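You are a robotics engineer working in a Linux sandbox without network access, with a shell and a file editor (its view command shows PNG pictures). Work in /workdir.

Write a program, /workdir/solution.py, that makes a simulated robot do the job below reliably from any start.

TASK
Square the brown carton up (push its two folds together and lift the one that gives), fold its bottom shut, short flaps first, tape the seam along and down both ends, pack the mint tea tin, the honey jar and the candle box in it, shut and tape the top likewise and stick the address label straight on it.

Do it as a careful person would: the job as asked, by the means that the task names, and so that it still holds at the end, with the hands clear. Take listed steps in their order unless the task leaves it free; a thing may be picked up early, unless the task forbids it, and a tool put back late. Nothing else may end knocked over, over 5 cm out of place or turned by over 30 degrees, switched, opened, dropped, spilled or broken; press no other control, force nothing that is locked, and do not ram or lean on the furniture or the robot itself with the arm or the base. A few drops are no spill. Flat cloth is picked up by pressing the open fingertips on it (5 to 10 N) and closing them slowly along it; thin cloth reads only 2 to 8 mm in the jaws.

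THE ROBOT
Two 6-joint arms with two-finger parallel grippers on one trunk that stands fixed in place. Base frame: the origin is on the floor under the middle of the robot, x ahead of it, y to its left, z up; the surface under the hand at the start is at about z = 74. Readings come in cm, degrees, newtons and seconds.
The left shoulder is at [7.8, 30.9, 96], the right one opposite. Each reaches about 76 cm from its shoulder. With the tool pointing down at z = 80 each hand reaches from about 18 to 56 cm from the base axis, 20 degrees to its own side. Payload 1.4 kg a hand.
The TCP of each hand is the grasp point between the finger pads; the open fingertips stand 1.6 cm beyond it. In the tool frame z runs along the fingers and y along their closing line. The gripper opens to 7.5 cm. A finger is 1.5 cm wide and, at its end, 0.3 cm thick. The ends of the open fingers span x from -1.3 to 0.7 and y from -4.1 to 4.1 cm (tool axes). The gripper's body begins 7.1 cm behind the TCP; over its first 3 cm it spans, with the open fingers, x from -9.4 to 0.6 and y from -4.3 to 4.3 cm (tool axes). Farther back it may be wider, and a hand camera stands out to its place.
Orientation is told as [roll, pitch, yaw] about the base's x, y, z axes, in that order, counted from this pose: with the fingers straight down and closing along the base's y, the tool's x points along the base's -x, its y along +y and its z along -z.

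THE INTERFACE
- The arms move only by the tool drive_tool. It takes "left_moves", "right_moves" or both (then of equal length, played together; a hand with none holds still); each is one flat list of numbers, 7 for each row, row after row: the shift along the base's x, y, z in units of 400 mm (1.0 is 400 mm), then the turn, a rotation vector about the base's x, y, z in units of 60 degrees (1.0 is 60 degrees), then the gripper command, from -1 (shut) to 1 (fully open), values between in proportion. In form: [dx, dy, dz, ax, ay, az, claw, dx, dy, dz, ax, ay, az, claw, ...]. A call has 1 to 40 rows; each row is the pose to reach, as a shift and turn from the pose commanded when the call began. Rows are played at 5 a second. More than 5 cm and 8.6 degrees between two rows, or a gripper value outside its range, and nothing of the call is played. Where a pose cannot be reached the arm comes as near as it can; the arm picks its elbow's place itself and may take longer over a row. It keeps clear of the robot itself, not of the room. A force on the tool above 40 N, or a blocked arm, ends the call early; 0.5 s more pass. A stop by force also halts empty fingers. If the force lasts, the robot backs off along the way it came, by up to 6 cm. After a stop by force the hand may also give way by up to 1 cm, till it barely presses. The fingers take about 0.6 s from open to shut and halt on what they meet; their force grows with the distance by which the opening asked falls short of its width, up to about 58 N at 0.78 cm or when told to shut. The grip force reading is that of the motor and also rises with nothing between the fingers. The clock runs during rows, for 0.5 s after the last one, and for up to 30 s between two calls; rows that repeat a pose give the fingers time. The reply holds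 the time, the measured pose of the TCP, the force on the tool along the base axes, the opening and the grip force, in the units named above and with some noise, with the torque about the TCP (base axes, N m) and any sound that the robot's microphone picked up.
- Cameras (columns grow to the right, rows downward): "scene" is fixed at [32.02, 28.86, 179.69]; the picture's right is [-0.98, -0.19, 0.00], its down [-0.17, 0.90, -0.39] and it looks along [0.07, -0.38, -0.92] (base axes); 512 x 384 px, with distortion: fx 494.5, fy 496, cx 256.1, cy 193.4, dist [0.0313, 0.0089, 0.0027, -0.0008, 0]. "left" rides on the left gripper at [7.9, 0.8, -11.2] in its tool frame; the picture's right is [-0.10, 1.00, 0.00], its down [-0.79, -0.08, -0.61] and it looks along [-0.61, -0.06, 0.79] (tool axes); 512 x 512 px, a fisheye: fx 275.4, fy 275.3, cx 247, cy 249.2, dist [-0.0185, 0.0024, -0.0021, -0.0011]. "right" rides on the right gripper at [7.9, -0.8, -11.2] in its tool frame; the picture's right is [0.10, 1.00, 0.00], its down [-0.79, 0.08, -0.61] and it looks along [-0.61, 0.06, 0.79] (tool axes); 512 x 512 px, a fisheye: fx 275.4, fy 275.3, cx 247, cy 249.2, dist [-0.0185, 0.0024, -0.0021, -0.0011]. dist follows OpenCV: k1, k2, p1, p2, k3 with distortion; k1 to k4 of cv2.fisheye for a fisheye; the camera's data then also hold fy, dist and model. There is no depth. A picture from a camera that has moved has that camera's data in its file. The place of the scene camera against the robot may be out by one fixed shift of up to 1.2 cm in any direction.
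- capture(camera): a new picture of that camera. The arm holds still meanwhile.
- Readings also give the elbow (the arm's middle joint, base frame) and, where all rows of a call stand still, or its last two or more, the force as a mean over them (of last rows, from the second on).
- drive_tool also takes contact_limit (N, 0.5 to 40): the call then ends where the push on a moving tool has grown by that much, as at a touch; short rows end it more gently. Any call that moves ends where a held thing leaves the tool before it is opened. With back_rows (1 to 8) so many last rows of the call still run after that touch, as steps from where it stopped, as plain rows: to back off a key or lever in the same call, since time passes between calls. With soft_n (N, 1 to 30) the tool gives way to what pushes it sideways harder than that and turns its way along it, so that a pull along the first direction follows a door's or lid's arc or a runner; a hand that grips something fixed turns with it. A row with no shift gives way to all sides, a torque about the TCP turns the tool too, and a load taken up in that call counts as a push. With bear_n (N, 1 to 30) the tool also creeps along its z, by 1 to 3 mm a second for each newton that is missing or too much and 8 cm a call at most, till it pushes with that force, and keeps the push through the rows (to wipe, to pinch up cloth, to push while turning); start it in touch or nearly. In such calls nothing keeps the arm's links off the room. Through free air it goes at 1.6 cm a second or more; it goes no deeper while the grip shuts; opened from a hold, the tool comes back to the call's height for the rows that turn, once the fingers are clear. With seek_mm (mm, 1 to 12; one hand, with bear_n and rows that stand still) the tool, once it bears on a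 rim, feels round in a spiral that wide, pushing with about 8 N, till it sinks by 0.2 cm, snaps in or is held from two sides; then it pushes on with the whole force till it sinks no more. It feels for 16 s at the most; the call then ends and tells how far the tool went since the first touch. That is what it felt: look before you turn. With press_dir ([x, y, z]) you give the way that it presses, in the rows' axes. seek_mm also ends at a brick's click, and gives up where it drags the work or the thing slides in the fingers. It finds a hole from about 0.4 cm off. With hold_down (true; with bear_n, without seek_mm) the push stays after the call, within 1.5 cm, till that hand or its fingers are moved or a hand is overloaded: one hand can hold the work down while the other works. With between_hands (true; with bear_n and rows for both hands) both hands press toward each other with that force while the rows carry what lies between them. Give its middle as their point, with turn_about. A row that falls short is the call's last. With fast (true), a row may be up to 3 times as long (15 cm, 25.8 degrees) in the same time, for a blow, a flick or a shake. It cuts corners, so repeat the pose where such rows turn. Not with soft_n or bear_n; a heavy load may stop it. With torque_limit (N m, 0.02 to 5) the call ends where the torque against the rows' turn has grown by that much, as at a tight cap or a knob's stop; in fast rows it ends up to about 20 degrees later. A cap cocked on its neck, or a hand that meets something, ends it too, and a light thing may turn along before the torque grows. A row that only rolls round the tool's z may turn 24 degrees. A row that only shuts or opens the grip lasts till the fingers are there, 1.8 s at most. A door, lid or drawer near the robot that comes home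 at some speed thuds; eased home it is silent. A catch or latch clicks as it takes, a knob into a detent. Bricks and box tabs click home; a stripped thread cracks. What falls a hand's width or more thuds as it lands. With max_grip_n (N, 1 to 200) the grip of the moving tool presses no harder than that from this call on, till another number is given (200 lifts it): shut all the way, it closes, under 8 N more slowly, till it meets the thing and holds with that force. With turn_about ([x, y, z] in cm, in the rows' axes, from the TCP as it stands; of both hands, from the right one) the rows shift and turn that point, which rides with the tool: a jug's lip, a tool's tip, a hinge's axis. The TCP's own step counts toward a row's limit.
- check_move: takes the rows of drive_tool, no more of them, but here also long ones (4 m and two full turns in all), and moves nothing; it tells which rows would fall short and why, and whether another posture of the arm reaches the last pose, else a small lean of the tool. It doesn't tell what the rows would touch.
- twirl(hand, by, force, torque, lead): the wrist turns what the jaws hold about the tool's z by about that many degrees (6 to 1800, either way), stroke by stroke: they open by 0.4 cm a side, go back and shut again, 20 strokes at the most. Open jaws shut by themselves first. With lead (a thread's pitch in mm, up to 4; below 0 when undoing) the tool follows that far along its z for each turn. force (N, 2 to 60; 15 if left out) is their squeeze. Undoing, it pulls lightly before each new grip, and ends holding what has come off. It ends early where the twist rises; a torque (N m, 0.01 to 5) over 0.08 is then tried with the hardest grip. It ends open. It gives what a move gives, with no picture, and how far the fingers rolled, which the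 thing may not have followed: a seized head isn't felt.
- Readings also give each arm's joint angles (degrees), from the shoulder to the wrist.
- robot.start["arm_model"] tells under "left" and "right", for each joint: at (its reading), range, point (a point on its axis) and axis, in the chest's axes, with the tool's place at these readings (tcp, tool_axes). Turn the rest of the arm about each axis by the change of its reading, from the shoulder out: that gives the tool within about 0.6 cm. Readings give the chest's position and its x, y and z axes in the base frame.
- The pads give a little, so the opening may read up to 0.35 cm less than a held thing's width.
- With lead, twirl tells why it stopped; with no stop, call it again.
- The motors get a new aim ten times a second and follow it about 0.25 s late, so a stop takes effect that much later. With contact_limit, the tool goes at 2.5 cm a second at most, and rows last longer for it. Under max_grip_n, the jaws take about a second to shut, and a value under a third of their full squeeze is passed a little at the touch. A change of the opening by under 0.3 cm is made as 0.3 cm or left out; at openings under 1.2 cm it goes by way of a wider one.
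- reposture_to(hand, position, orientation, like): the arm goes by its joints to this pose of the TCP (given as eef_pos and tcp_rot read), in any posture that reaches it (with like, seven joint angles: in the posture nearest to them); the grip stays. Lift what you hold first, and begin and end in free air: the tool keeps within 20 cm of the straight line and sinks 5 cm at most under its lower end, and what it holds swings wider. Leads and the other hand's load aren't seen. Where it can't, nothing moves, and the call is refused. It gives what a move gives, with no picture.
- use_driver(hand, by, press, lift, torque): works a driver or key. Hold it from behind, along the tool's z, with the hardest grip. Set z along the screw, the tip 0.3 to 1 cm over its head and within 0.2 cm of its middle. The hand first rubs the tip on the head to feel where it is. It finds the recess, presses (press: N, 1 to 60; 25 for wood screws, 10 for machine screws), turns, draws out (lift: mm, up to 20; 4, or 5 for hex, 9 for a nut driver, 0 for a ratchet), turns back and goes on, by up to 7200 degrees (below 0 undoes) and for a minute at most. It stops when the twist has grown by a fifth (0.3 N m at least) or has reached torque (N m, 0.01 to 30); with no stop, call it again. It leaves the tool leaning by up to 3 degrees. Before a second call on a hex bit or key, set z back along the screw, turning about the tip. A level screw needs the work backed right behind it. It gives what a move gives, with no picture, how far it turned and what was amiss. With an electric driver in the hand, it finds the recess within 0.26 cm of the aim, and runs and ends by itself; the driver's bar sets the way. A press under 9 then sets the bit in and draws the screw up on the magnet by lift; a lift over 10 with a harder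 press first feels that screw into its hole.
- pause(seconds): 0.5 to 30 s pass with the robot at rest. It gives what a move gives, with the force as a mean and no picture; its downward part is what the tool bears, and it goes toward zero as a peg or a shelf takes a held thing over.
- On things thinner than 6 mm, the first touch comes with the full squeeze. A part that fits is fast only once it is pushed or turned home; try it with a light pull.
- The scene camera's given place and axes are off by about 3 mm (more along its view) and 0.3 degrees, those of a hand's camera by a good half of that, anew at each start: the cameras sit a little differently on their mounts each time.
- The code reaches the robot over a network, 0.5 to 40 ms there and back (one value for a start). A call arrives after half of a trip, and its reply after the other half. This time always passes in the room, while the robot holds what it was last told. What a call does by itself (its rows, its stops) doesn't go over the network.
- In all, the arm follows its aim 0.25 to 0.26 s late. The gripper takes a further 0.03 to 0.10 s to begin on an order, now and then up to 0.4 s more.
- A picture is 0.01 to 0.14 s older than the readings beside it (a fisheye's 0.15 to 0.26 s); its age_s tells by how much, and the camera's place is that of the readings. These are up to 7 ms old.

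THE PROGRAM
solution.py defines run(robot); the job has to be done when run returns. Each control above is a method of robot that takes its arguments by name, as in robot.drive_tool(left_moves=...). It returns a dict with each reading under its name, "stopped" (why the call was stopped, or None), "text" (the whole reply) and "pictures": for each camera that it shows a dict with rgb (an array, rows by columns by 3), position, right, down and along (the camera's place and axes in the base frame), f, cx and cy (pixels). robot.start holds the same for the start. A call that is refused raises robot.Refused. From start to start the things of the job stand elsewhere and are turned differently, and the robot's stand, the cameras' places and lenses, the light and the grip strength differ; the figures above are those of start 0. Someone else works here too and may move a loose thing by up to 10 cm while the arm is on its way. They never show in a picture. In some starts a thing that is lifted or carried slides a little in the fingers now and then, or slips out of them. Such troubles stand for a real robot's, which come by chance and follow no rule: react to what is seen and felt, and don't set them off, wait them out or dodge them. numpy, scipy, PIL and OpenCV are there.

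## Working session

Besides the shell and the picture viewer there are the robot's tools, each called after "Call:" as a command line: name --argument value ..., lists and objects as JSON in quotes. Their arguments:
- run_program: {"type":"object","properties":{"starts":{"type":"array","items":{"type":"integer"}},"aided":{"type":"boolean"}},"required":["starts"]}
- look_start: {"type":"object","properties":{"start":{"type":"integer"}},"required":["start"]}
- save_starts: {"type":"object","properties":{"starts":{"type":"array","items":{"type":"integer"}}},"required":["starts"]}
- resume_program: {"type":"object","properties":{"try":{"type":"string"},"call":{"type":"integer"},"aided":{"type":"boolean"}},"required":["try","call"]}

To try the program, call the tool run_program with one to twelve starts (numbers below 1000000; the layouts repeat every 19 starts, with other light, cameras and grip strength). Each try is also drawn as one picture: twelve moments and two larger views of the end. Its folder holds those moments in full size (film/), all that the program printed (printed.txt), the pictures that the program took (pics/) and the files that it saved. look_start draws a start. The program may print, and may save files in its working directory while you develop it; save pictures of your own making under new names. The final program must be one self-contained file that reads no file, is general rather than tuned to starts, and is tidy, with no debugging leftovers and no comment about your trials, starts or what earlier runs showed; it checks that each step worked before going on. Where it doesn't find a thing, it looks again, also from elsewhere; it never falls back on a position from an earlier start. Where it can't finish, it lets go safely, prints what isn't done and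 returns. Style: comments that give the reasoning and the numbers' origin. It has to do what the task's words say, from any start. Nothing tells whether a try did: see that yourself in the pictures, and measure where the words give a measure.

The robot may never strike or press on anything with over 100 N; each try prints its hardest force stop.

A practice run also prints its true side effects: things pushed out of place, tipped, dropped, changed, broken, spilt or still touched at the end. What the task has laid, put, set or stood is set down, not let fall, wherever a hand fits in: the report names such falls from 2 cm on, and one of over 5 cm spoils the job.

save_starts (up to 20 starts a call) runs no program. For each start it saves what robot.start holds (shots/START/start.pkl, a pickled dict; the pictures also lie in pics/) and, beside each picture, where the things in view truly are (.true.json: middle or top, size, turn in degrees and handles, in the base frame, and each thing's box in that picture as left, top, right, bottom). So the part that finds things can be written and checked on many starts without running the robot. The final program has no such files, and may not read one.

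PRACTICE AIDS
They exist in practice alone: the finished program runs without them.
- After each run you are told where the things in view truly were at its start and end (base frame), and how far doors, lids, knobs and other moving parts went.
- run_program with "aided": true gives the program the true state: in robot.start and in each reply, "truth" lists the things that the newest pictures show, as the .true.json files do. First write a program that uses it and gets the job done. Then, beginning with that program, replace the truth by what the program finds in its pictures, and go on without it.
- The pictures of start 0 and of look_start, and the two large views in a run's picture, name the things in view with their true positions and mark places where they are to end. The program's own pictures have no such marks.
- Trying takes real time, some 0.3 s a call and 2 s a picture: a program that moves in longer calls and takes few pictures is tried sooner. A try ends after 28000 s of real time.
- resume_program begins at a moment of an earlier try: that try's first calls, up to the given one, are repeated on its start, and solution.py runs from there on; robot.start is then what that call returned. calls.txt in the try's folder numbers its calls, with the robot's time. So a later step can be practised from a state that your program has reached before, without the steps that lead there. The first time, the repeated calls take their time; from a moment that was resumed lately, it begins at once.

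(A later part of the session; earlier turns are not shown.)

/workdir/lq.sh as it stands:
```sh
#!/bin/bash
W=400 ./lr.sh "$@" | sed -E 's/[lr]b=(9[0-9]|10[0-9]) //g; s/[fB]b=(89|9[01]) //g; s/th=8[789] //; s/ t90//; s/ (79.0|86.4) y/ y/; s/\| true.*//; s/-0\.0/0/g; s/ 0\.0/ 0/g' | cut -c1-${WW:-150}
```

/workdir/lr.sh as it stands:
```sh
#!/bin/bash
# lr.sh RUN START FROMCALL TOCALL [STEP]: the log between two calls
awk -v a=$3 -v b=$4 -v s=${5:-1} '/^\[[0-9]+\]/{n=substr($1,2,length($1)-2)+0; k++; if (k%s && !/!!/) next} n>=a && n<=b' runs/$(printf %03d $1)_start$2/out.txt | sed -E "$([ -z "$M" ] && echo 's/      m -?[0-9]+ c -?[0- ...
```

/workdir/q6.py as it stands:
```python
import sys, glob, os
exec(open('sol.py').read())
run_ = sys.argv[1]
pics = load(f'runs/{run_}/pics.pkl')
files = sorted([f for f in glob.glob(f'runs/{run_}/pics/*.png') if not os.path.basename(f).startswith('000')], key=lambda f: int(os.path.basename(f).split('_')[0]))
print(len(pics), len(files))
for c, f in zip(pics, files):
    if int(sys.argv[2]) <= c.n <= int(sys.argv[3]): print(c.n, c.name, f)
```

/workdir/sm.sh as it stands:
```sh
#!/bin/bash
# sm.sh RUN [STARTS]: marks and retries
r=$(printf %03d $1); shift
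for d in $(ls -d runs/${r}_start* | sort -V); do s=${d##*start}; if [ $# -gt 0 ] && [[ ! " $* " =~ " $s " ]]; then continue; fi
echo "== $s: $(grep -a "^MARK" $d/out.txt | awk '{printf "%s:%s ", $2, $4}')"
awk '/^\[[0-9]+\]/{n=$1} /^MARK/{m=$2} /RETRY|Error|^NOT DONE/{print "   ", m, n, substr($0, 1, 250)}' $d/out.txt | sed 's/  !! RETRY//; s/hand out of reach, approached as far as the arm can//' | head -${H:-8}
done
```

```bash
cd /workdir && ./sm.sh 136 | cut -c1-210; python3 st.py 136 | grep -E "3020|3039|lateral" | cut -c1-200
```

```text
== 3020: survey:121 aside:147 open:196 square:278 bottom:498 tape:854 over:928 spread:1022 tin:1070 jar:1112 candles:1158 top:1372 
    bottom [664]  the carton's left end is not taped ['<lambda>', 'tape_seam', 'check_tape']
    top [1588]  the carton's seam is not taped ['<lambda>', 'tape_seam', 'check_tape']
    top [1783]  the carton's seam is not taped ['<lambda>', 'tape_seam', 'check_tape']
    top [1974]  the carton's seam is not taped ['<lambda>', 'tape_seam', 'check_tape']
    top [2169]  the carton's seam is not taped ['<lambda>', 'tape_seam', 'check_tape']
    top [2344]  the tape gun does not roll along the carton ['<lambda>', 'tape_seam', 'roll']
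== 3025: survey:121 aside:155 open:204 square:282 bottom:617 tape:832 over:898 spread:1002 tin:1048 jar:1088 candles:1165 top:1383 tape2:1598 label:1647 press:1673 back:1707 
    square [474]  the left hand is held up ['fold_bottom', 'fold_shut', 'push_flaps', 'follow']
== 3027: survey:121 aside:155 open:254 square:332 bottom:558 tape:725 over:795 spread:895 tin:937 jar:985 candles:1062 top:1290 tape2:1505 label:1550 press:1576 back:1610 
    aside [190]  the carton does not open ['open_carton']
== 3029: survey:121 aside:151 open:202 square:282 bottom:498 tape:671 over:749 spread:855 tin:901 jar:941 candles:1012 top:1234 tape2:1624 label:1673 press:1699 back:1727 
    top [1269]  left : row 1 (row 1: the arm can't take that pose from this posture; short by 0.0 cm and 4.0 degrees) ['<lambda>', 'tape_seam', 'slide', 'follow', 'play_easing', 'play', 'drive', 'drive']
    top [1411]  right hand would fall short: row 1, 2, 3, 4, 5 (row 1: the arm would meet the other arm; short by 3.9 cm and 4.0 degrees; no clear posture reaches the last pose from here; it does with the tool 
== 3032: survey:121 aside:147 open:196 square:276 bottom:486 tape:657 over:733 spread:831 tin:877 jar:919 candles:963 top:1173 tape2:1388 label:1433 press:1459 back:1491 
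== 3033: survey:121 aside:149 open:198 square:280 bottom:498 tape:907 over:979 spread:1077 tin:1123 jar:1169 candles:1215 top:1427 tape2:1644 label:1689 press:1713 back:1745 
    bottom [650]  the tape gun does not roll along the carton ['<lambda>', 'tape_seam', 'roll']
== 3038: survey:121 aside:151 open:200 square:278 
    square [434]  the fingers missed the carton's flap ['fold_bottom', 'fold_shut', 'fold_short_bottom_flaps', 'carry', 'take_flaps']
    square [509]  the fingers missed the carton's flap ['fold_bottom', 'fold_shut', 'fold_short_bottom_flaps', 'carry', 'take_flaps']
    square [582]  the fingers missed the carton's flap ['fold_bottom', 'fold_shut', 'fold_short_bottom_flaps', 'carry', 'take_flaps']
    square [651]  the fingers missed the carton's flap ['fold_bottom', 'fold_shut', 'fold_short_bottom_flaps', 'carry', 'take_flaps']
    square [718]  the fingers missed the carton's flap ['fold_bottom', 'fold_shut', 'fold_short_bottom_flaps', 'carry', 'take_flaps']
== 3039: survey:121 aside:149 open:198 square:280 bottom:504 tape:1262 over:1328 spread:1426 tin:1472 jar:1520 candles:1593 top:1801 tape2:2059 label:2102 press:2128 back:2160 
    bottom [666]  the carton's left end is not taped ['<lambda>', 'tape_seam', 'check_tape']
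    bottom [851]  the carton's left end is not taped ['<lambda>', 'tape_seam', 'check_tape']
    bottom [1046]  the carton's left end is not taped ['<lambda>', 'tape_seam', 'check_tape']
    bottom [1239]  the carton's right end is not taped ['<lambda>', 'tape_seam', 'check_tape']
lateral T-is: sight, right end, seam>0, seam -1..-6, seam<-8, left air, left press | true v min max on left | first press w | snaps at
136/3020   0.3  -0.2   0.4   0.2  -1.0  -1.7  -1.5 | -1.7 -1.5 | 3.9 | (-13 -0.2 -0.5 L54)
136/3020   0.1   0.8   0.7   0.7   0.1  -0.6  -0.8 | -0.5 -0.0 | 3.9 | (-13 1.1 -0.0 L54)
136/3039   0.4  -1.0  -0.2  -0.6  -2.2  -2.6  -2.5 | -2.8 -2.5 | 3.7 | (-13 -1.9 0.2 L54)
136/3039   0.3  -0.9  -0.3  -0.6  -1.9  -2.3  -2.4 | -1.9 -1.6 | 4.3 | (-13 -0.7 -0.8 L53)
```

```bash
cd /workdir && awk '/MARK square/{f=1} f' runs/136_start3038/out.txt | grep -v "^\[" | grep -v "tips\|File\|~\|^    [a-z]" | cut -c1-210 | head -60
```

```text
MARK square call 278 cpu 32 clock None
  place carton 39.5 -21.5 -56.1 cost 2.1
  LOOK carton 41.7 -21.8 -56.5 skew 87 moved 0.0 0.5 -0.0 score 0.47 err 0.1 0.1 0.0 -0.5
  FLAPS left 86 (0.65) | true fb=-18 Bb=-19 rb=101 th=88 35.3 -25.9 86.4 y-56 t90
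  FLAPS right 96 (0.78) | true fb=-18 Bb=-19 rb=101 th=88 35.3 -25.9 86.4 y-56 t90
  LOOK carton 41.5 -21.9 -56.0 skew 88 moved -0.2 -0.0 0.6 score 0.42 err -0.1 0.1 0.0 0.0
  FLAPS left 98 (0.69) | true fb=-18 lb=102 Bb=-19 rb=103 th=87 35.4 -26.0 86.4 y-56 t90
  FLAPS right 98 (0.69) | true fb=-18 lb=102 Bb=-19 rb=103 th=87 35.4 -26.0 86.4 y-56 t90
  place carton 39.4 -21.0 -56.1 cost 2.1
      m 27 c 7.5      m 8 c 9.0      m 37 c 7.5      m 22 c 9.0      m 30 c 12.0      m 32 c 12.2      m 35 c 12.4      m 37 c 12.6  hand take the carton by its flap left [ 4.  50.   0.1  3.5 10.3  3.8] 9
  LOOK carton 41.8 -21.6 -56.0 skew 88 moved 0.3 0.2 -0.0 score 0.46 err 0.2 0.3 0.0 0.0
  !! RETRY the fingers missed the carton's flap ['fold_bottom', 'fold_shut', 'fold_short_bottom_flaps', 'carry', 'take_flaps']
  LOOK carton 42.7 -22.2 -45.7 skew 88 moved 1.0 -0.5 10.3 score 0.44 err -0.1 0.1 0.0 -0.7
  FLAPS near -15 (0.51) | true fb=-18 Bb=-17 lb=101 rb=101 th=87 37.5 -27.5 86.4 y-45 t90
  FLAPS far -21 (0.43) | true fb=-18 Bb=-17 lb=101 rb=101 th=87 37.5 -27.5 86.4 y-45 t90
  FLAPS left 94 (0.65) | true fb=-18 Bb=-17 lb=101 rb=101 th=87 37.5 -27.5 86.4 y-45 t90
  FLAPS right 96 (0.72) | true fb=-18 Bb=-17 lb=101 rb=101 th=87 37.5 -27.5 86.4 y-45 t90
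  place carton 40.0 -21.3 -55.6 cost 2.0
      m 40 c 1.5      m 36 c 2.2      m 29 c 1.5      m 25 c 1.5  hand take the carton's corner left [ 14.6 -25.7  74.4  -0.4] 3
      m 17 c 1.5      m 12 c 4.3      m 31 c 1.5      m 26 c 4.3  hand take the carton's corner right [-0.6 -3.1 34.   0.3] 0
  LOOK carton 42.6 -22.3 -45.3 skew 88 moved -0.1 -0.2 0.4 score 0.44 err -0.2 -0.0 0.0 -0.3
  LOOK carton 40.2 -21.0 -55.2 skew 88 moved 0.2 0.2 0.4 score 0.50 err -0.1 0.1 0.0 -1.2
  SLIDE err 0.2 0.2 0.4 [ 15. -26.  74.  -0.] [-1. -3. 34.  0.] fb=-18 Bb=-17 lb=100 rb=101 th=87 34.2 -25.4 86.4 y-54 t90
  place carton 40.0 -21.8 -56.0 cost 2.0
      m 31 c 6.6      m 13 c 9.0      m 28 c 6.6      m 9 c 9.0      m 30 c 12.0      m 29 c 12.0      m 28 c 11.9      m 28 c 11.9  hand take the carton by its flap left [ 2.9 50.   0.4  3.5  5.   0. ] 6
  LOOK carton 40.1 -20.5 -54.1 skew 88 moved -0.1 0.6 1.0 score 0.43 err -0.1 0.7 0.0 -0.1
  !! RETRY the fingers missed the carton's flap ['fold_bottom', 'fold_shut', 'fold_short_bottom_flaps', 'carry', 'take_flaps']
  LOOK carton 41.3 -21.7 -45.3 skew 87 moved 1.2 -1.2 8.8 score 0.49 err -0.1 0.1 0.0 -0.3
  FLAPS near -15 (0.52) | true fb=-18 Bb=-17 lb=97 rb=101 th=87 36.1 -26.9 86.4 y-45 t90
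  FLAPS far -21 (0.45) | true fb=-18 Bb=-17 lb=97 rb=101 th=87 36.1 -26.9 86.4 y-45 t90
  FLAPS left 92 (0.63) | true fb=-18 Bb=-17 lb=97 rb=101 th=87 36.1 -26.9 86.4 y-45 t90
  FLAPS right 96 (0.72) | true fb=-18 Bb=-17 lb=97 rb=101 th=87 36.1 -26.9 86.4 y-45 t90
  place carton 40.0 -22.1 -56.1 cost 2.1
      m 42 c 1.4      m 41 c 2.3      m 36 c 1.4      m 32 c 1.5  hand take the carton's corner left [ 17.8 -15.7  73.1  -0.6] 3
      m 18 c 1.6      m 12 c 4.3      m 28 c 1.6      m 23 c 4.3  hand take the carton's corner right [-0.2 -2.  34.1  0.5] 0
  LOOK carton 41.2 -21.4 -45.1 skew 87 moved -0.1 0.2 0.2 score 0.44 err -0.2 0.3 0.0 -0.1
  LOOK carton 39.8 -22.3 -53.5 skew 87 moved -0.2 -0.2 2.5 score 0.49 err -0.2 0.0 0.0 -0.5
  SLIDE err -0.2 -0.2 2.5 [ 18. -16.  73.  -1.] [-0. -2. 34.  0.] fb=-18 Bb=-17 lb=97 rb=101 th=87 34.0 -26.7 86.4 y-53 t90
  place carton 39.5 -20.8 -55.7 cost 2.1
      m 28 c 6.3      m 11 c 9.0      m 31 c 6.3      m 13 c 9.0      m 29 c 11.9      m 29 c 12.0      m 30 c 12.0      m 31 c 12.1  hand take the carton by its flap left [ 2.5 50.   0.5  3.5  5.7  0.3] 5
  LOOK carton 39.9 -22.0 -53.4 skew 87 moved 0.1 0.3 0.1 score 0.42 err -0.1 0.3 0.0 -0.4
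  !! RETRY the fingers missed the carton's flap ['fold_bottom', 'fold_shut', 'fold_short_bottom_flaps', 'carry', 'take_flaps']
  LOOK carton 40.9 -22.9 -42.2 skew 89 moved 1.0 -0.9 11.2 score 0.45 err -0.1 0.1 0.0 0.8
  FLAPS near -15 (0.53) | true fb=-18 Bb=-17 lb=94 rb=101 th=87 35.9 -28.4 86.4 y-43 t90
  FLAPS far -20 (0.45) | true fb=-18 Bb=-17 lb=94 rb=101 th=87 35.9 -28.4 86.4 y-43 t90
  FLAPS left 87 (0.60) | true fb=-18 Bb=-17 lb=94 rb=101 th=87 35.9 -28.4 86.4 y-43 t90
  FLAPS right 94 (0.63) | true fb=-18 Bb=-17 lb=94 rb=101 th=87 35.9 -28.4 86.4 y-43 t90
  place carton 39.4 -20.9 -56.2 cost 2.1
      m 40 c 1.5      m 38 c 2.2      m 27 c 1.5      m 23 c 1.5  hand take the carton's corner left [ 13.2 -23.7  74.1  -0.8] 2
      m 18 c 1.6      m 12 c 4.4      m 36 c 1.6      m 31 c 4.4  hand take the carton's corner right [-1.4 -6.6 35.2  0.9] 0
  LOOK carton 40.9 -23.0 -43.1 skew 89 moved -0.0 -0.1 -1.0 score 0.42 err -0.1 0.0 0.0 -0.1
  LOOK carton 39.6 -20.8 -55.4 skew 89 moved 0.1 0.1 0.8 score 0.48 err -0.0 0.1 0.0 -0.4
  SLIDE err 0.1 0.1 0.8 [ 13. -24.  74.  -1.] [-1. -7. 35.  1.] fb=-18 Bb=-17 lb=94 rb=101 th=87 33.5 -25.0 86.4 y-55 t90
  place carton 40.0 -21.6 -55.7 cost 2.0
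      m 31 c 6.2      m 14 c 9.0      m 26 c 6.2      m 7 c 9.0      m 30 c 12.1      m 29 c 12.0      m 28 c 11.9      m 26 c 11.8  hand take the carton by its flap left [ 2.3 50.   0.2  3.5  5.8  4.7] 7
  LOOK carton 39.6 -20.3 -54.9 skew 89 moved -0.0 0.5 0.5 score 0.44 err -0.0 0.6 0.0 0.1
  !! RETRY the fingers missed the carton's flap ['fold_bottom', 'fold_shut', 'fold_short_bottom_flaps', 'carry', 'take_flaps']
  LOOK carton 40.6 -21.5 -44.3 skew 89 moved 1.1 -1.2 10.7 score 0.45 err -0.1 0.2 0.0 -0.3
  FLAPS near -15 (0.50) | true fb=-18 Bb=-17 lb=94 rb=101 th=87 35.6 -26.9 86.4 y-44 t90
  FLAPS far -21 (0.35) | true fb=-18 Bb=-17 lb=94 rb=101 th=87 35.6 -26.9 86.4 y-44 t90
```

```bash
cd /workdir && ./lq.sh 136 3038 424 440 | cut -c1-200; ./lq.sh 136 3038 498 512 | cut -c1-200; python3 q6.py 136_start3038 426 440; python3 q6.py 136_start3038 500 510; head -130 runs/136_start3038/out.txt | grep -v "^\[" | cut -c1-220 | head
```

```text
[424] l 28.0 45.7 104.0 e 0 0 0 | fb=-18 Bb=-19 35.4 -26.0 y-56
[426] r 27.3 -44.6 103.9 e 0.1 0 0.1 | fb=-18 Bb=-19 35.4 -26.0 y-56
  hand take the carton by its flap left [ 4.  50.   0.1  3.5 10.3  3.8] 9
[428] l 49.1 -13.9 99.9 e -0.2 -0.2 -0.4 | Bb=-19 fb=-18 35.4 -26.0 y-56
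  LOOK carton 41.8 -21.6 -56.0 skew 88 moved 0.3 0.2 0 score 0.46 err 0.2 0.3 0 0
[432] l 47.7 -14.8 94.3 e -0.1 0.4 -0.7 | Bb=-19 fb=-18 35.4 -26.0 y-56
[434] l 47.7 -14.8 94.3 e -0.1 0.1 -0.3 gap 3.29 | Bb=-13 fb=-18 37.5 -27.5 y-45
  !! RETRY the fingers missed the carton's flap ['fold_bottom', 'fold_shut', 'fold_short_bottom_flaps', 'carry', 'take_flaps']
[436] l 47.7 -14.8 94.3 e -0.1 0.1 -0.3 | Bb=-17 fb=-18 37.5 -27.5 y-45
[438] l 47.9 -13.0 97.6 e 0.2 -0.1 0.1 | Bb=-17 fb=-18 37.5 -27.5 y-45
[440] l 48.6 -11.5 101.3 e 0.2 -0.1 0.1 | Bb=-17 fb=-18 37.5 -27.5 y-45
[499] l 28.0 45.7 104.0 e 0.1 0 0 | fb=-18 Bb=-17 34.2 -25.4 y-54
[501] r 27.3 -44.6 103.9 e 0.1 0.1 0.1 | fb=-18 Bb=-17 34.2 -25.4 y-54
  hand take the carton by its flap left [ 2.9 50.   0.4  3.5  5.   0. ] 6
[503] l 48.5 -13.7 99.9 e -0.2 -0.2 0 | Bb=-17 fb=-18 34.2 -25.4 y-54
  LOOK carton 40.1 -20.5 -54.1 skew 88 moved -0.1 0.6 1.0 score 0.43 err -0.1 0.7 0 -0.1
[507] l 46.5 -14.3 94.3 e -0.1 0.2 -0.5 | Bb=-17 fb=-18 34.2 -25.4 y-54
[509] l 46.5 -14.3 94.3 e 0 -0.1 -0.3 gap 3.35 | Bb=-14 fb=-18 36.1 -26.9 y-45
  !! RETRY the fingers missed the carton's flap ['fold_bottom', 'fold_shut', 'fold_short_bottom_flaps', 'carry', 'take_flaps']
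[511] l 46.5 -14.3 94.3 e 0 -0.1 -0.4 | Bb=-17 fb=-18 36.1 -26.9 y-45
110 110
429 left runs/136_start3038/pics/465_left.png
430 scene runs/136_start3038/pics/466_scene.png
110 110
504 left runs/136_start3038/pics/541_left.png
505 scene runs/136_start3038/pics/542_scene.png
gauge [-0.4 -0.   0.  -0. ] | lab -0.1 -0.0 0.0 -0.4 | tap -0.1 -0.1 0.0 0.6 | car -0.2 0.3 0.0 -0.1 | can 0.0 0.0 0.0 0.1 | min 0.2 -0.0 0.0 -0.1 | hon 0.2 0.1 0.0 -0.0 | tra 0.0 0.1 0.0 -0.4
MARK survey call 121 cpu 16 clock 131.1
  place carton 43.8 -24.7 -79.4 cost 0.3
  place tape gun 48.6 -58.4 25.2 cost 0.3
  LOOK tape gun 48.6 -50.5 -1.1  moved -0.1 0.3 -0.7 score 0.72 err -0.1 0.2 0.0 -0.1
  LOOK tape gun 48.3 -58.5 25.8  moved -0.3 -0.1 0.7 score 0.74 err -0.1 0.5 0.0 -0.2
MARK aside call 151 cpu 16 clock None
  place carton 43.8 -24.8 -79.2 cost 0.3
  tips right cost 121 [[0.5, 0.09, -0.86], [0.47, 0.2, -0.86]]
  tips left cost 4 [[0.36, -0.38, -0.85], [0.25, -0.59, -0.77]]
```

```bash
cd /workdir && cat sk.sh; awk '/MARK bottom/{f=1} /RETRY/{if(f){print; exit}} f' runs/136_start3039/out.txt | sed -E 's/ gap 2\.[0-9]+//; s/ (rb|lb|ft|Bt|lt|rt)=-?[0-9]+//g; s/ t90//' | cut -c1-150
```

```text
#!/bin/bash
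# sk.sh RUN START [nth stroke]: one stroke, compactly
awk -v k=${3:-1} '/hold the carton for/{h++} h>=2*k-1&&h<=2*k{ if(/^\[/){c=$(NF-4)" "$(NF-3)" "$(NF-1); if($2=="l")print $1,"left",$3,$4,$5,"e",$7,$8,$9,c} else if(/^</){print $0,c} else print; if(/RETRY|MARK/)exit}' runs/$(printf %03d $1)_start$2/out.txt | sed 's/      m/ m/g; s/hold the carton for the tape gun//; s/a rip[a-z ,]*/rip /; s/a snap[a-z ,]*/SNAP /' | cut -c1-${W:-125}
MARK bottom call 504 cpu 46 clock None
  place carton 38.8 -25.2 -59.9 cost 6.2
[506] l 30.1 42.8 103.9 e -0.1 0.0 -0.0 F 4 1 2 | fb=53 Bb=53 th=88 32.4 -28.5 86.4 y-59
[508] l 26.8 44.4 103.3 e -0.1 -0.1 -0.0 F 3 2 3 | fb=53 Bb=53 th=88 32.4 -28.5 86.4 y-59
[510] r 32.8 -64.0 82.4 e 0.1 0.0 -0.2 F -1 4 0 | fb=53 Bb=53 th=88 32.4 -28.5 86.4 y-59
  LOOK tape gun 37.1 -61.7 14.9  moved -0.5 -0.6 1.4 score 0.56 err 0.4 -0.5 0.0 1.9
[514] r 32.5 -64.7 77.9 e -0.0 0.5 -0.4 F 0 2 2 | fb=53 Bb=53 th=88 32.4 -28.5 86.4 y-59
[516] r 32.5 -64.7 77.9 e -0.2 0.2 -0.4 F -0 2 0 | fb=53 Bb=53 th=88 32.4 -28.5 86.4 y-59
[518] r 32.5 -64.7 77.9 e -0.1 0.1 -0.3 F -0 2 0 | fb=53 th=88 32.4 -28.5 86.4 y-59
[520] r 32.5 -64.7 77.9 e -0.1 0.1 -0.3 F -0 2 -0 | fb=53 th=88 32.4 -28.5 86.4 y-59
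[522] r 32.5 -64.7 74.9 e 0.1 -0.7 0.8 F -0 -0 1 | fb=53 th=88 32.4 -28.5 86.4 y-59
[524] r 32.4 -64.7 74.9 e 0.1 -0.5 0.8 F -1 1 4 | fb=53 th=88 32.4 -28.5 86.4 y-59
[526] r 32.4 -64.6 80.9 e 0.4 -0.5 0.8 F 0 0 -8 | fb=53 Bb=53 th=88 32.4 -28.5 86.4 y-59
[528] r 54.2 -48.1 115.1 e 0.2 -0.0 -0.5 F 1 -1 -7 | Bb=53 fb=53 th=88 32.4 -28.5 86.4 y-59
[530] r 52.3 -43.3 115.1 e 0.1 -0.2 -0.2 F -2 5 -8 | Bb=53 fb=53 th=88 32.4 -28.5 86.4 y-59
[532] l 34.6 -14.5 107.3 e -0.2 -0.2 -0.1 F -4 5 -4 | Bb=53 fb=53 th=88 32.4 -28.5 86.4 y-59
  LOOK carton 38.8 -24.7 -59.1 skew 88 moved 0.1 0.4 -0.9 score 0.51 err 0.5 0.2 0.0 -0.1
      m 30 c 4.6  hand hold the carton for the tape gun left [-6.  -0.   0.4 37.4 -0. ] 0
      m 34 c 2.0  hand hold the carton for the tape gun left [ -6.4   5.5 -38.3  56.1  27.8] 1
[537] l 35.8 -19.5 98.0 e -0.1 -0.2 -0.1 F -5 8 -4 | fb=53 Bb=53 th=88 32.4 -28.5 86.4 y-59
[539] l 35.7 -19.5 98.0 e -0.0 -0.1 -0.0 F -2 4 -2 | fb=53 Bb=53 th=88 32.4 -28.5 86.4 y-59
[541] l 35.8 -19.5 91.5 e 0.4 -0.6 -0.0 F 0 0 12 | Bb=87 th=88 32.4 -28.2 86.4 y-60
[543] r 53.4 -45.2 110.9 e 0.1 -0.1 -0.7 F 1 -1 -2 | Bb=87 th=88 32.4 -28.2 86.4 y-60
  SIGHT seam 0.1 0.1 roller [1.8 6.5] 0.61
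<544> 15.5 7.5 F 0.0 0.0 | is 15.4 1.7 7.0 L111 a0.0 | T 15.6 2.1 7.6 
[546] r 53.6 -49.0 97.8 e 0.0 0.1 -0.3 F -3 6 -5 | Bb=87 th=88 32.4 -28.2 86.4 y-60
<546> 15.0 -2.8 F 0.0 0.0 | is 14.8 -0.0 -3.0 L124 a0.0 | T 14.5 -0.8 -1.9 
[548] r 52.5 -47.2 98.6 e -0.1 -0.1 -0.4 F 3 -7 -4 | Bb=87 th=88 32.4 -28.2 86.4 y-60
<548> 12.9 -2.0 F 0.0 0.0 | is 12.8 -0.2 -2.3 L125 a0.2 | T 12.8 -0.9 -1.7 
[550] r 52.4 -46.7 99.6 e -0.0 -0.2 -0.6 F 5 -10 -4 | Bb=87 th=88 32.4 -28.2 86.4 y-60
<550> 12.4 -1.0 F 3.0 0.0 | is 12.5 -0.1 -1.6 L124 a0.2 | T 12.6 -0.8 -0.8 
[552] r 52.4 -46.6 100.5 e 0.2 0.0 -0.3 F 4 -4 -6 | Bb=87 th=88 32.4 -28.1 86.4 y-60 !! None heard: rip
<552> 12.4 -0.1 F 5.5 1.2 | is 12.5 0.1 -0.3 L124 a0.1 | T 12.8 -1.0 0.4 rip
[554] r 52.2 -46.4 102.2 e 0.2 0.0 -0.2 F 5 -5 -7 | Bb=87 th=88 32.4 -28.1 86.5 y-60
<554> 12.4 1.4 F 5.5 1.3 | is 12.4 0.1 1.4 L123 a0.1 | T 12.7 -0.9 2.1 
[556] r 51.9 -46.0 104.2 e 0.0 0.0 0.0 F 4 -6 -7 | Bb=87 th=88 32.3 -28.0 86.5 y-60 !! None heard: rip
<556> 12.4 2.9 F 5.5 1.3 | is 12.2 0.1 3.1 L122 a-0.0 | T 12.8 -1.0 3.8 rip
[558] r 51.7 -45.9 105.1 e -0.1 -0.1 -0.1 F 3 -4 -7 | Bb=87 th=88 32.3 -28.0 86.5 y-60
<558> 12.4 3.6 F 4.0 1.2 | is 12.1 -0.1 3.8 L121 a0.0 | T 12.5 -1.2 4.4 
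[560] r 51.6 -45.6 106.0 e -0.3 0.0 0.0 F 1 -4 -6 | Bb=88 th=88 32.2 -27.9 86.4 y-60 !! None heard: rip
<560> 12.4 4.3 F 4.0 1.1 | is 11.4 -0.2 5.0 L122 a0.2 | T 12.3 -1.1 5.6 rip
[562] r 51.6 -45.3 106.9 e -1.0 2.0 0.1 F 1 -1 -5 | Bb=88 th=89 32.2 -27.9 86.4 y-60
<562> 12.4 5.0 F 4.0 0.6 | is 7.6 -0.1 7.4 L128 a0.2 | T 8.1 -0.9 7.9 
[564] r 48.9 -40.8 110.0 e -0.0 -0.0 -0.1 F 4 -6 -1 | Bb=88 th=89 32.2 -27.9 86.4 y-60
<564> 9.3 6.6 F 0.0 0.0 | is 8.9 0.2 6.8 L112 a0.1 | T 9.8 0.0 7.1 
[566] r 48.8 -40.9 109.7 e 0.1 -0.2 -0.4 F 3 -5 2 | Bb=88 th=89 32.2 -27.9 86.4 y-60
<566> 9.3 6.3 F 3.0 0.0 | is 9.3 0.1 6.1 L111 a0.1 | T 10.0 -0.1 6.5 
[568] r 48.8 -40.9 109.7 e 0.1 -0.3 -0.5 F 3 -2 2 | Bb=88 th=89 32.2 -27.9 86.4 y-60
<568> 9.3 6.3 F 5.5 0.0 | is 9.5 -0.0 5.9 L111 a0.1 | T 9.9 -0.3 6.6 
[570] r 47.2 -38.2 110.6 e -0.2 0.2 -0.7 F 2 -5 3 | Bb=89 th=89 32.2 -27.9 86.4 y-60 !! None heard: rip
<570> 8.0 6.3 F 5.5 1.0 | is 7.0 -0.2 6.0 L107 a0.2 | T 7.8 -0.4 6.4 rip
[572] r 45.7 -35.5 111.2 e 0.0 -0.2 -0.4 F 2 -5 5 | Bb=89 th=89 32.2 -27.9 86.4 y-60 !! None heard: rip
<572> 6.5 6.3 F 5.5 0.3 | is 6.4 0.1 6.1 L100 a0.2 | T 7.2 -0.0 6.5 rip
[574] r 44.7 -33.8 111.4 e 0.2 -0.3 -0.3 F 3 -4 3 | Bb=89 th=89 32.2 -27.9 86.4 y-60
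<574> 5.0 6.3 F 5.5 0.3 | is 5.5 0.1 6.0 L98 a0.2 | T 6.3 -0.1 6.4 
[576] r 43.6 -32.2 111.5 e -0.0 -0.1 -0.3 F 1 -4 4 | Bb=89 th=89 32.2 -27.9 86.4 y-60 !! None heard: rip
<576> 3.5 6.3 F 5.5 0.6 | is 3.4 -0.0 6.1 L97 a0.2 | T 4.0 -0.2 6.5 rip
[578] r 42.6 -30.4 111.6 e 0.0 -0.1 -0.3 F 1 -3 3 | Bb=89 th=89 32.2 -27.9 86.4 y-60 !! None heard: rip
<578> 2.0 6.3 F 5.5 0.5 | is 2.0 0.0 6.1 L95 a0.2 | T 2.7 -0.2 6.5 rip
[580] r 42.6 -30.4 111.6 e 0.1 -0.1 -0.3 F 1 -4 3 | Bb=89 th=89 32.2 -27.9 86.4 y-60
<580> 2.0 6.3 F 5.5 0.0 | is 2.0 0.0 6.1 L95 a0.1 | T 2.7 -0.1 6.5 
[582] l 35.7 -19.5 94.5 e 0.2 -0.3 0.4 F -4 8 -2 | Bb=89 th=89 32.2 -27.9 86.4 y-60
[584] l 40.3 -16.3 95.5 e 0.4 0.2 -0.0 F -8 5 -2 | Bb=89 th=89 32.2 -27.9 86.4 y-60
[586] l 40.3 -16.3 95.5 e 0.3 0.2 0.0 F -7 5 -2 | Bb=89 th=89 32.2 -27.9 86.4 y-60
[588] l 40.3 -16.3 95.5 e 0.0 -0.0 0.1 F -2 3 0 | Bb=89 th=89 32.2 -27.9 86.4 y-60
[590] l 40.3 -16.3 91.5 e -0.2 -0.3 -0.2 F 1 1 19 | Bb=89 th=88 32.1 -27.9 86.4 y-60
[592] r 40.8 -27.5 112.0 e 0.0 0.1 -0.4 F 3 -2 3 | Bb=89 th=88 32.1 -27.9 86.4 y-60 !! None heard: rip
<592> 0.6 6.3 F 5.5 0.5 | is 0.1 0.0 6.0 L90 a0.1 | T 1.0 -0.1 6.5 rip
[594] r 38.9 -24.4 112.2 e -0.0 0.1 -0.4 F 2 -2 4 | Bb=89 th=88 32.1 -28.0 86.4 y-60 !! None heard: rip
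<594> -0.9 6.3 F 5.5 0.2 | is -1.4 -0.0 6.0 L84 a0.1 | T -0.6 -0.2 6.4 rip
[596] r 37.1 -21.3 112.2 e 0.0 0.0 -0.4 F 1 -1 5 | Bb=89 th=88 32.1 -28.0 86.4 y-60 !! None heard: rip
<596> -2.4 6.3 F 5.5 -0.1 | is -2.7 -0.1 5.9 L77 a0.2 | T -2.0 -0.1 6.5 rip
[598] r 35.2 -18.2 111.9 e 0.1 0.3 -0.4 F 2 -0 2 | Bb=89 th=88 32.1 -28.0 86.4 y-60 !! None heard: rip
<598> -3.9 6.3 F 5.5 -0.3 | is -4.2 0.4 6.0 L71 a-0.1 | T -4.3 -0.2 6.5 rip
[600] r 32.8 -14.6 111.2 e 0.0 0.2 -0.3 F 0 -1 3 | Bb=89 th=88 32.1 -28.0 86.4 y-60 !! None heard: rip
<600> -5.4 6.3 F 5.5 -0.5 | is -5.9 -0.0 5.9 L63 a-0.1 | T -6.4 -1.4 6.5 rip
[602] r 30.6 -10.9 110.0 e -0.1 -0.3 -0.6 F 1 -0 2 | Bb=89 th=88 32.1 -28.0 86.4 y-60
<602> -6.9 6.3 F 5.5 -0.8 | is -6.5 -0.7 5.9 L52 a0.3 | T -6.8 -1.9 6.3 
[604] r 28.9 -7.3 108.4 e 0.0 -0.3 -0.7 F 1 -3 -3 | Bb=89 th=88 32.1 -28.0 86.4 y-60
<604> -8.4 6.3 F 5.5 -0.5 | is -7.8 -0.2 6.0 L43 a0.5 | T -8.0 -1.9 6.4 
[606] r 27.4 -4.6 107.1 e -0.0 -0.1 -0.5 F 1 -2 -2 | Bb=89 th=88 32.1 -27.9 86.4 y-60
<606> -9.9 6.3 F 5.5 -0.1 | is -10.0 0.3 5.8 L38 a0.3 | T -10.5 -2.0 6.3 
[608] r 26.9 -4.0 107.1 e -0.1 0.4 -1.0 F 2 -4 -6 | Bb=89 th=88 32.1 -27.9 86.4 y-60
<608> -10.6 6.3 F 4.0 -0.1 | is -11.3 0.4 5.1 L39 a0.1 | T -12.1 -1.7 5.7 
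[610] r 26.3 -3.6 107.1 e -0.1 0.7 -1.3 F 3 -4 -7 | Bb=89 th=88 32.1 -28.0 86.4 y-60
<610> -11.3 6.3 F 4.0 -0.6 | is -12.6 0.3 4.5 L40 a-0.1 | T -13.4 -2.0 5.3 
[612] r 25.2 -2.1 103.1 e -0.0 0.2 -0.5 F 0 0 -2 | Bb=89 th=88 32.1 -28.0 86.4 y-60
<612> -12.7 2.9 F 0.0 1.0 | is -13.0 -0.2 2.3 L36 a-0.0 | T -14.1 -2.8 3.2 
[614] r 25.5 -2.3 103.1 e 0.1 -0.3 -0.8 F -5 6 -2 | Bb=89 th=88 32.1 -28.0 86.4 y-60
<614> -12.4 2.9 F 3.0 1.0 | is -11.6 -0.5 2.6 L34 a0.3 | T -12.9 -3.1 3.5 
[616] r 25.8 -2.1 103.1 e 0.1 -0.5 -0.9 F -5 4 -2 | Bb=89 th=88 32.1 -28.0 86.4 y-60
<616> -12.4 2.9 F 5.5 1.0 | is -11.3 -0.3 2.7 L33 a0.4 | T -13.0 -2.8 3.7 
[618] r 25.9 -2.1 101.5 e -0.0 -0.3 -0.5 F -6 3 -2 | Bb=89 th=89 32.1 -28.0 86.4 y-60
<618> -12.4 1.2 F 5.5 1.0 | is -11.3 0.1 1.7 L33 a0.4 | T -13.0 -2.5 2.7 
[620] r 25.8 -2.1 100.0 e 0.1 -0.4 -0.5 F -3 4 -1 | Bb=89 th=89 32.1 -28.0 86.4 y-60
<620> -12.4 -0.3 F 5.5 1.3 | is -11.3 0.0 -0.1 L33 a0.4 | T -13.0 -2.5 1.0 
[622] r 25.8 -2.1 98.5 e 0.1 -0.4 -0.3 F -2 3 -1 | Bb=89 th=89 32.1 -28.0 86.4 y-60
<622> -12.4 -1.8 F 5.5 1.5 | is -11.3 0.0 -1.4 L33 a0.3 | T -13.0 -2.6 -0.3 
[624] r 26.9 -3.9 100.7 e 0.1 -0.4 0.0 F -2 6 -4 | Bb=89 th=89 32.1 -28.0 86.4 y-60
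<624> -12.4 -1.4 F 4.0 0.0 | is -11.5 0.1 -1.0 L42 a0.3 | T -12.9 -2.3 -0.0 
[626] r 28.5 -6.7 103.0 e -0.1 -0.2 0.1 F -5 6 -2 | Bb=89 th=89 32.2 -28.0 86.4 y-60 !! None heard: snap
<626> -12.4 -1.0 F 4.0 0.0 | is -11.9 0.0 -0.7 L54 a0.3 | T -12.9 -1.9 0.2 snap
[628] r 26.9 -4.1 104.3 e 0.0 0.0 -0.2 F 3 -3 -7 | Bb=89 th=89 32.2 -28.0 86.4 y-60
<628> -15.4 0.3 F 0.0 0.0 | is -15.2 0.3 0.2 L54 a0.1 | T -15.8 -2.0 0.7 
[630] r 27.6 -5.5 114.7 e 0.1 -0.1 -0.1 F 0 -2 -7 | Bb=89 th=89 32.2 -28.0 86.4 y-60
<630> -15.4 10.0 F 0.0 0.0 | is -15.1 0.1 10.0 L60 a0.0 | T -15.9 -1.6 10.2 
[632] r 46.1 -36.5 115.3 e 0.3 -0.2 -0.2 F -2 4 -9 | Bb=89 th=89 32.2 -28.0 86.4 y-60
<632> 9.0 10.0 F 0.0 0.0 | is 9.5 0.1 9.7 L95 a-0.1 | T 10.0 -0.2 10.1 
[634] r 38.9 -61.9 86.9 e -0.0 0.2 -0.1 F 1 1 -2 | Bb=89 th=89 32.1 -28.0 86.4 y-60
[636] r 32.7 -63.9 78.9 e 0.1 0.1 0.0 F 0 -0 -2 | Bb=89 th=89 32.1 -28.0 86.4 y-60
[638] r 32.7 -63.9 78.9 e -0.1 0.4 -0.2 F 1 -0 -2 | Bb=89 th=89 32.1 -28.0 86.4 y-60
[640] r 32.7 -63.9 78.9 e 0.1 0.2 -0.1 F 1 0 -2 | Bb=89 th=89 32.1 -28.0 86.4 y-60
[642] r 32.7 -63.9 78.9 e -0.0 0.2 -0.2 F 1 -1 -3 | Bb=89 th=89 32.1 -28.0 86.4 y-60
[644] r 32.7 -63.9 74.9 e 0.1 -0.3 0.8 F 0 1 1 | Bb=89 th=89 32.1 -28.0 86.4 y-60
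[646] r 32.7 -63.9 74.9 e 0.0 -0.7 0.1 F 0 1 2 | Bb=89 th=89 32.1 -28.0 86.4 y-60
[648] r 32.7 -63.9 82.9 e 0.1 -0.7 0.3 F 2 1 -3 | Bb=89 th=89 32.1 -28.0 86.4 y-60
  LOOK tape gun 37.5 -61.4 12.5  moved 0.1 -0.4 -0.8 score 0.61 err 0.4 -0.3 0.0 -0.5
[652] l 40.3 -16.3 94.5 e 0.1 -0.1 0.3 F -0 -1 -3 | Bb=89 th=89 32.1 -28.0 86.4 y-60
[654] l 26.8 44.4 103.3 e 0.0 -0.2 0.0 F 3 1 2 | Bb=89 th=89 32.1 -28.0 86.4 y-60
[656] r 27.8 -42.7 101.6 e 0.3 -0.1 0.3 F 0 -1 -1 | Bb=89 th=89 32.1 -28.0 86.4 y-60
[658] l 44.4 -4.5 103.6 e -0.3 -0.3 -0.2 F -6 5 -4 | Bb=89 th=89 32.1 -28.0 86.4 y-60
[660] l 32.8 -20.7 102.3 e -0.3 -0.6 -0.0 F -1 5 -1 | Bb=89 th=89 32.1 -28.0 86.4 y-60
[663] l 25.9 -11.9 102.0 e -0.1 -0.2 -0.0 F 1 -6 2 | Bb=89 th=89 32.1 -28.0 86.4 y-60
[666] r 39.4 -35.6 99.4 e 0.0 -0.1 0.0 F -0 -1 2 | Bb=89 th=89 32.1 -28.0 86.4 y-60
  TAPE L 0 0 0 0 0 0 1 0 0 0 0 0 0 1 0 0 [0. 1. 0.]
  TAPE R 23 22 19 19 20 22 24 28 29 29 18 3 0 0 0 0 [0. 0. 1.]
  TAPE left end 0 0 0 0 [0. 1. 0.]
  !! RETRY the carton's left end is not taped ['<lambda>', 'tape_seam', 'check_tape']
```

```bash
cd /workdir; wc -l p/*.py; cat s1.py; cat build.py
```

```text
   226 p/a_base.py
   285 p/b_robot.py
   322 p/c_plan.py
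    86 p/d_calib.py
   176 p/e_things.py
   166 p/f_see.py
   170 p/g_bench.py
   122 p/h_gun.py
   414 p/i_square.py
   153 p/j_flaps.py
   262 p/k_tape.py
   122 p/l_pack.py
    91 p/m_label.py
   130 p/n_run.py
   105 p/z_dev.py
  2830 total
DSTEPS = dict(zip('aside open square bottom tape over spread tin jar candles top tape2 label press back'.split(), [*STEPS.values(), put_gun_back]))
def dev_steps(bench, first, last='back'):
    names = list(DSTEPS)
    for k in names[names.index(first):names.index(last) + 1]: attempt(bench, DSTEPS[k]); mark(bench, k)
    if last == 'back': withdraw(bench)
def dev_main(robot):
    bench = dev_survey(robot); mark(bench, 'survey'); dev_steps(bench, 'aside')
"""build.py [final | script.py]: joins the parts into solution.py (and sol.py, the dev build for offline tools)."""
import glob, sys
parts = sorted(glob.glob('/workdir/p/[a-y]_*.py')); body = '\n\n'.join(open(f).read() for f in parts)
script = next((a for a in sys.argv[1:] if a.endswith('.py')), None)
dev = body + '\n\n' + open('/workdir/p/z_dev.py').read() + '\n' + (open(script).read() if script else '')
open('/workdir/sol.py', 'w').write(dev)
open('/workdir/solution.py', 'w').write(''.join(l for l in body.splitlines(True) if '# DEV' not in l) if 'final' in sys.argv else dev)
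```

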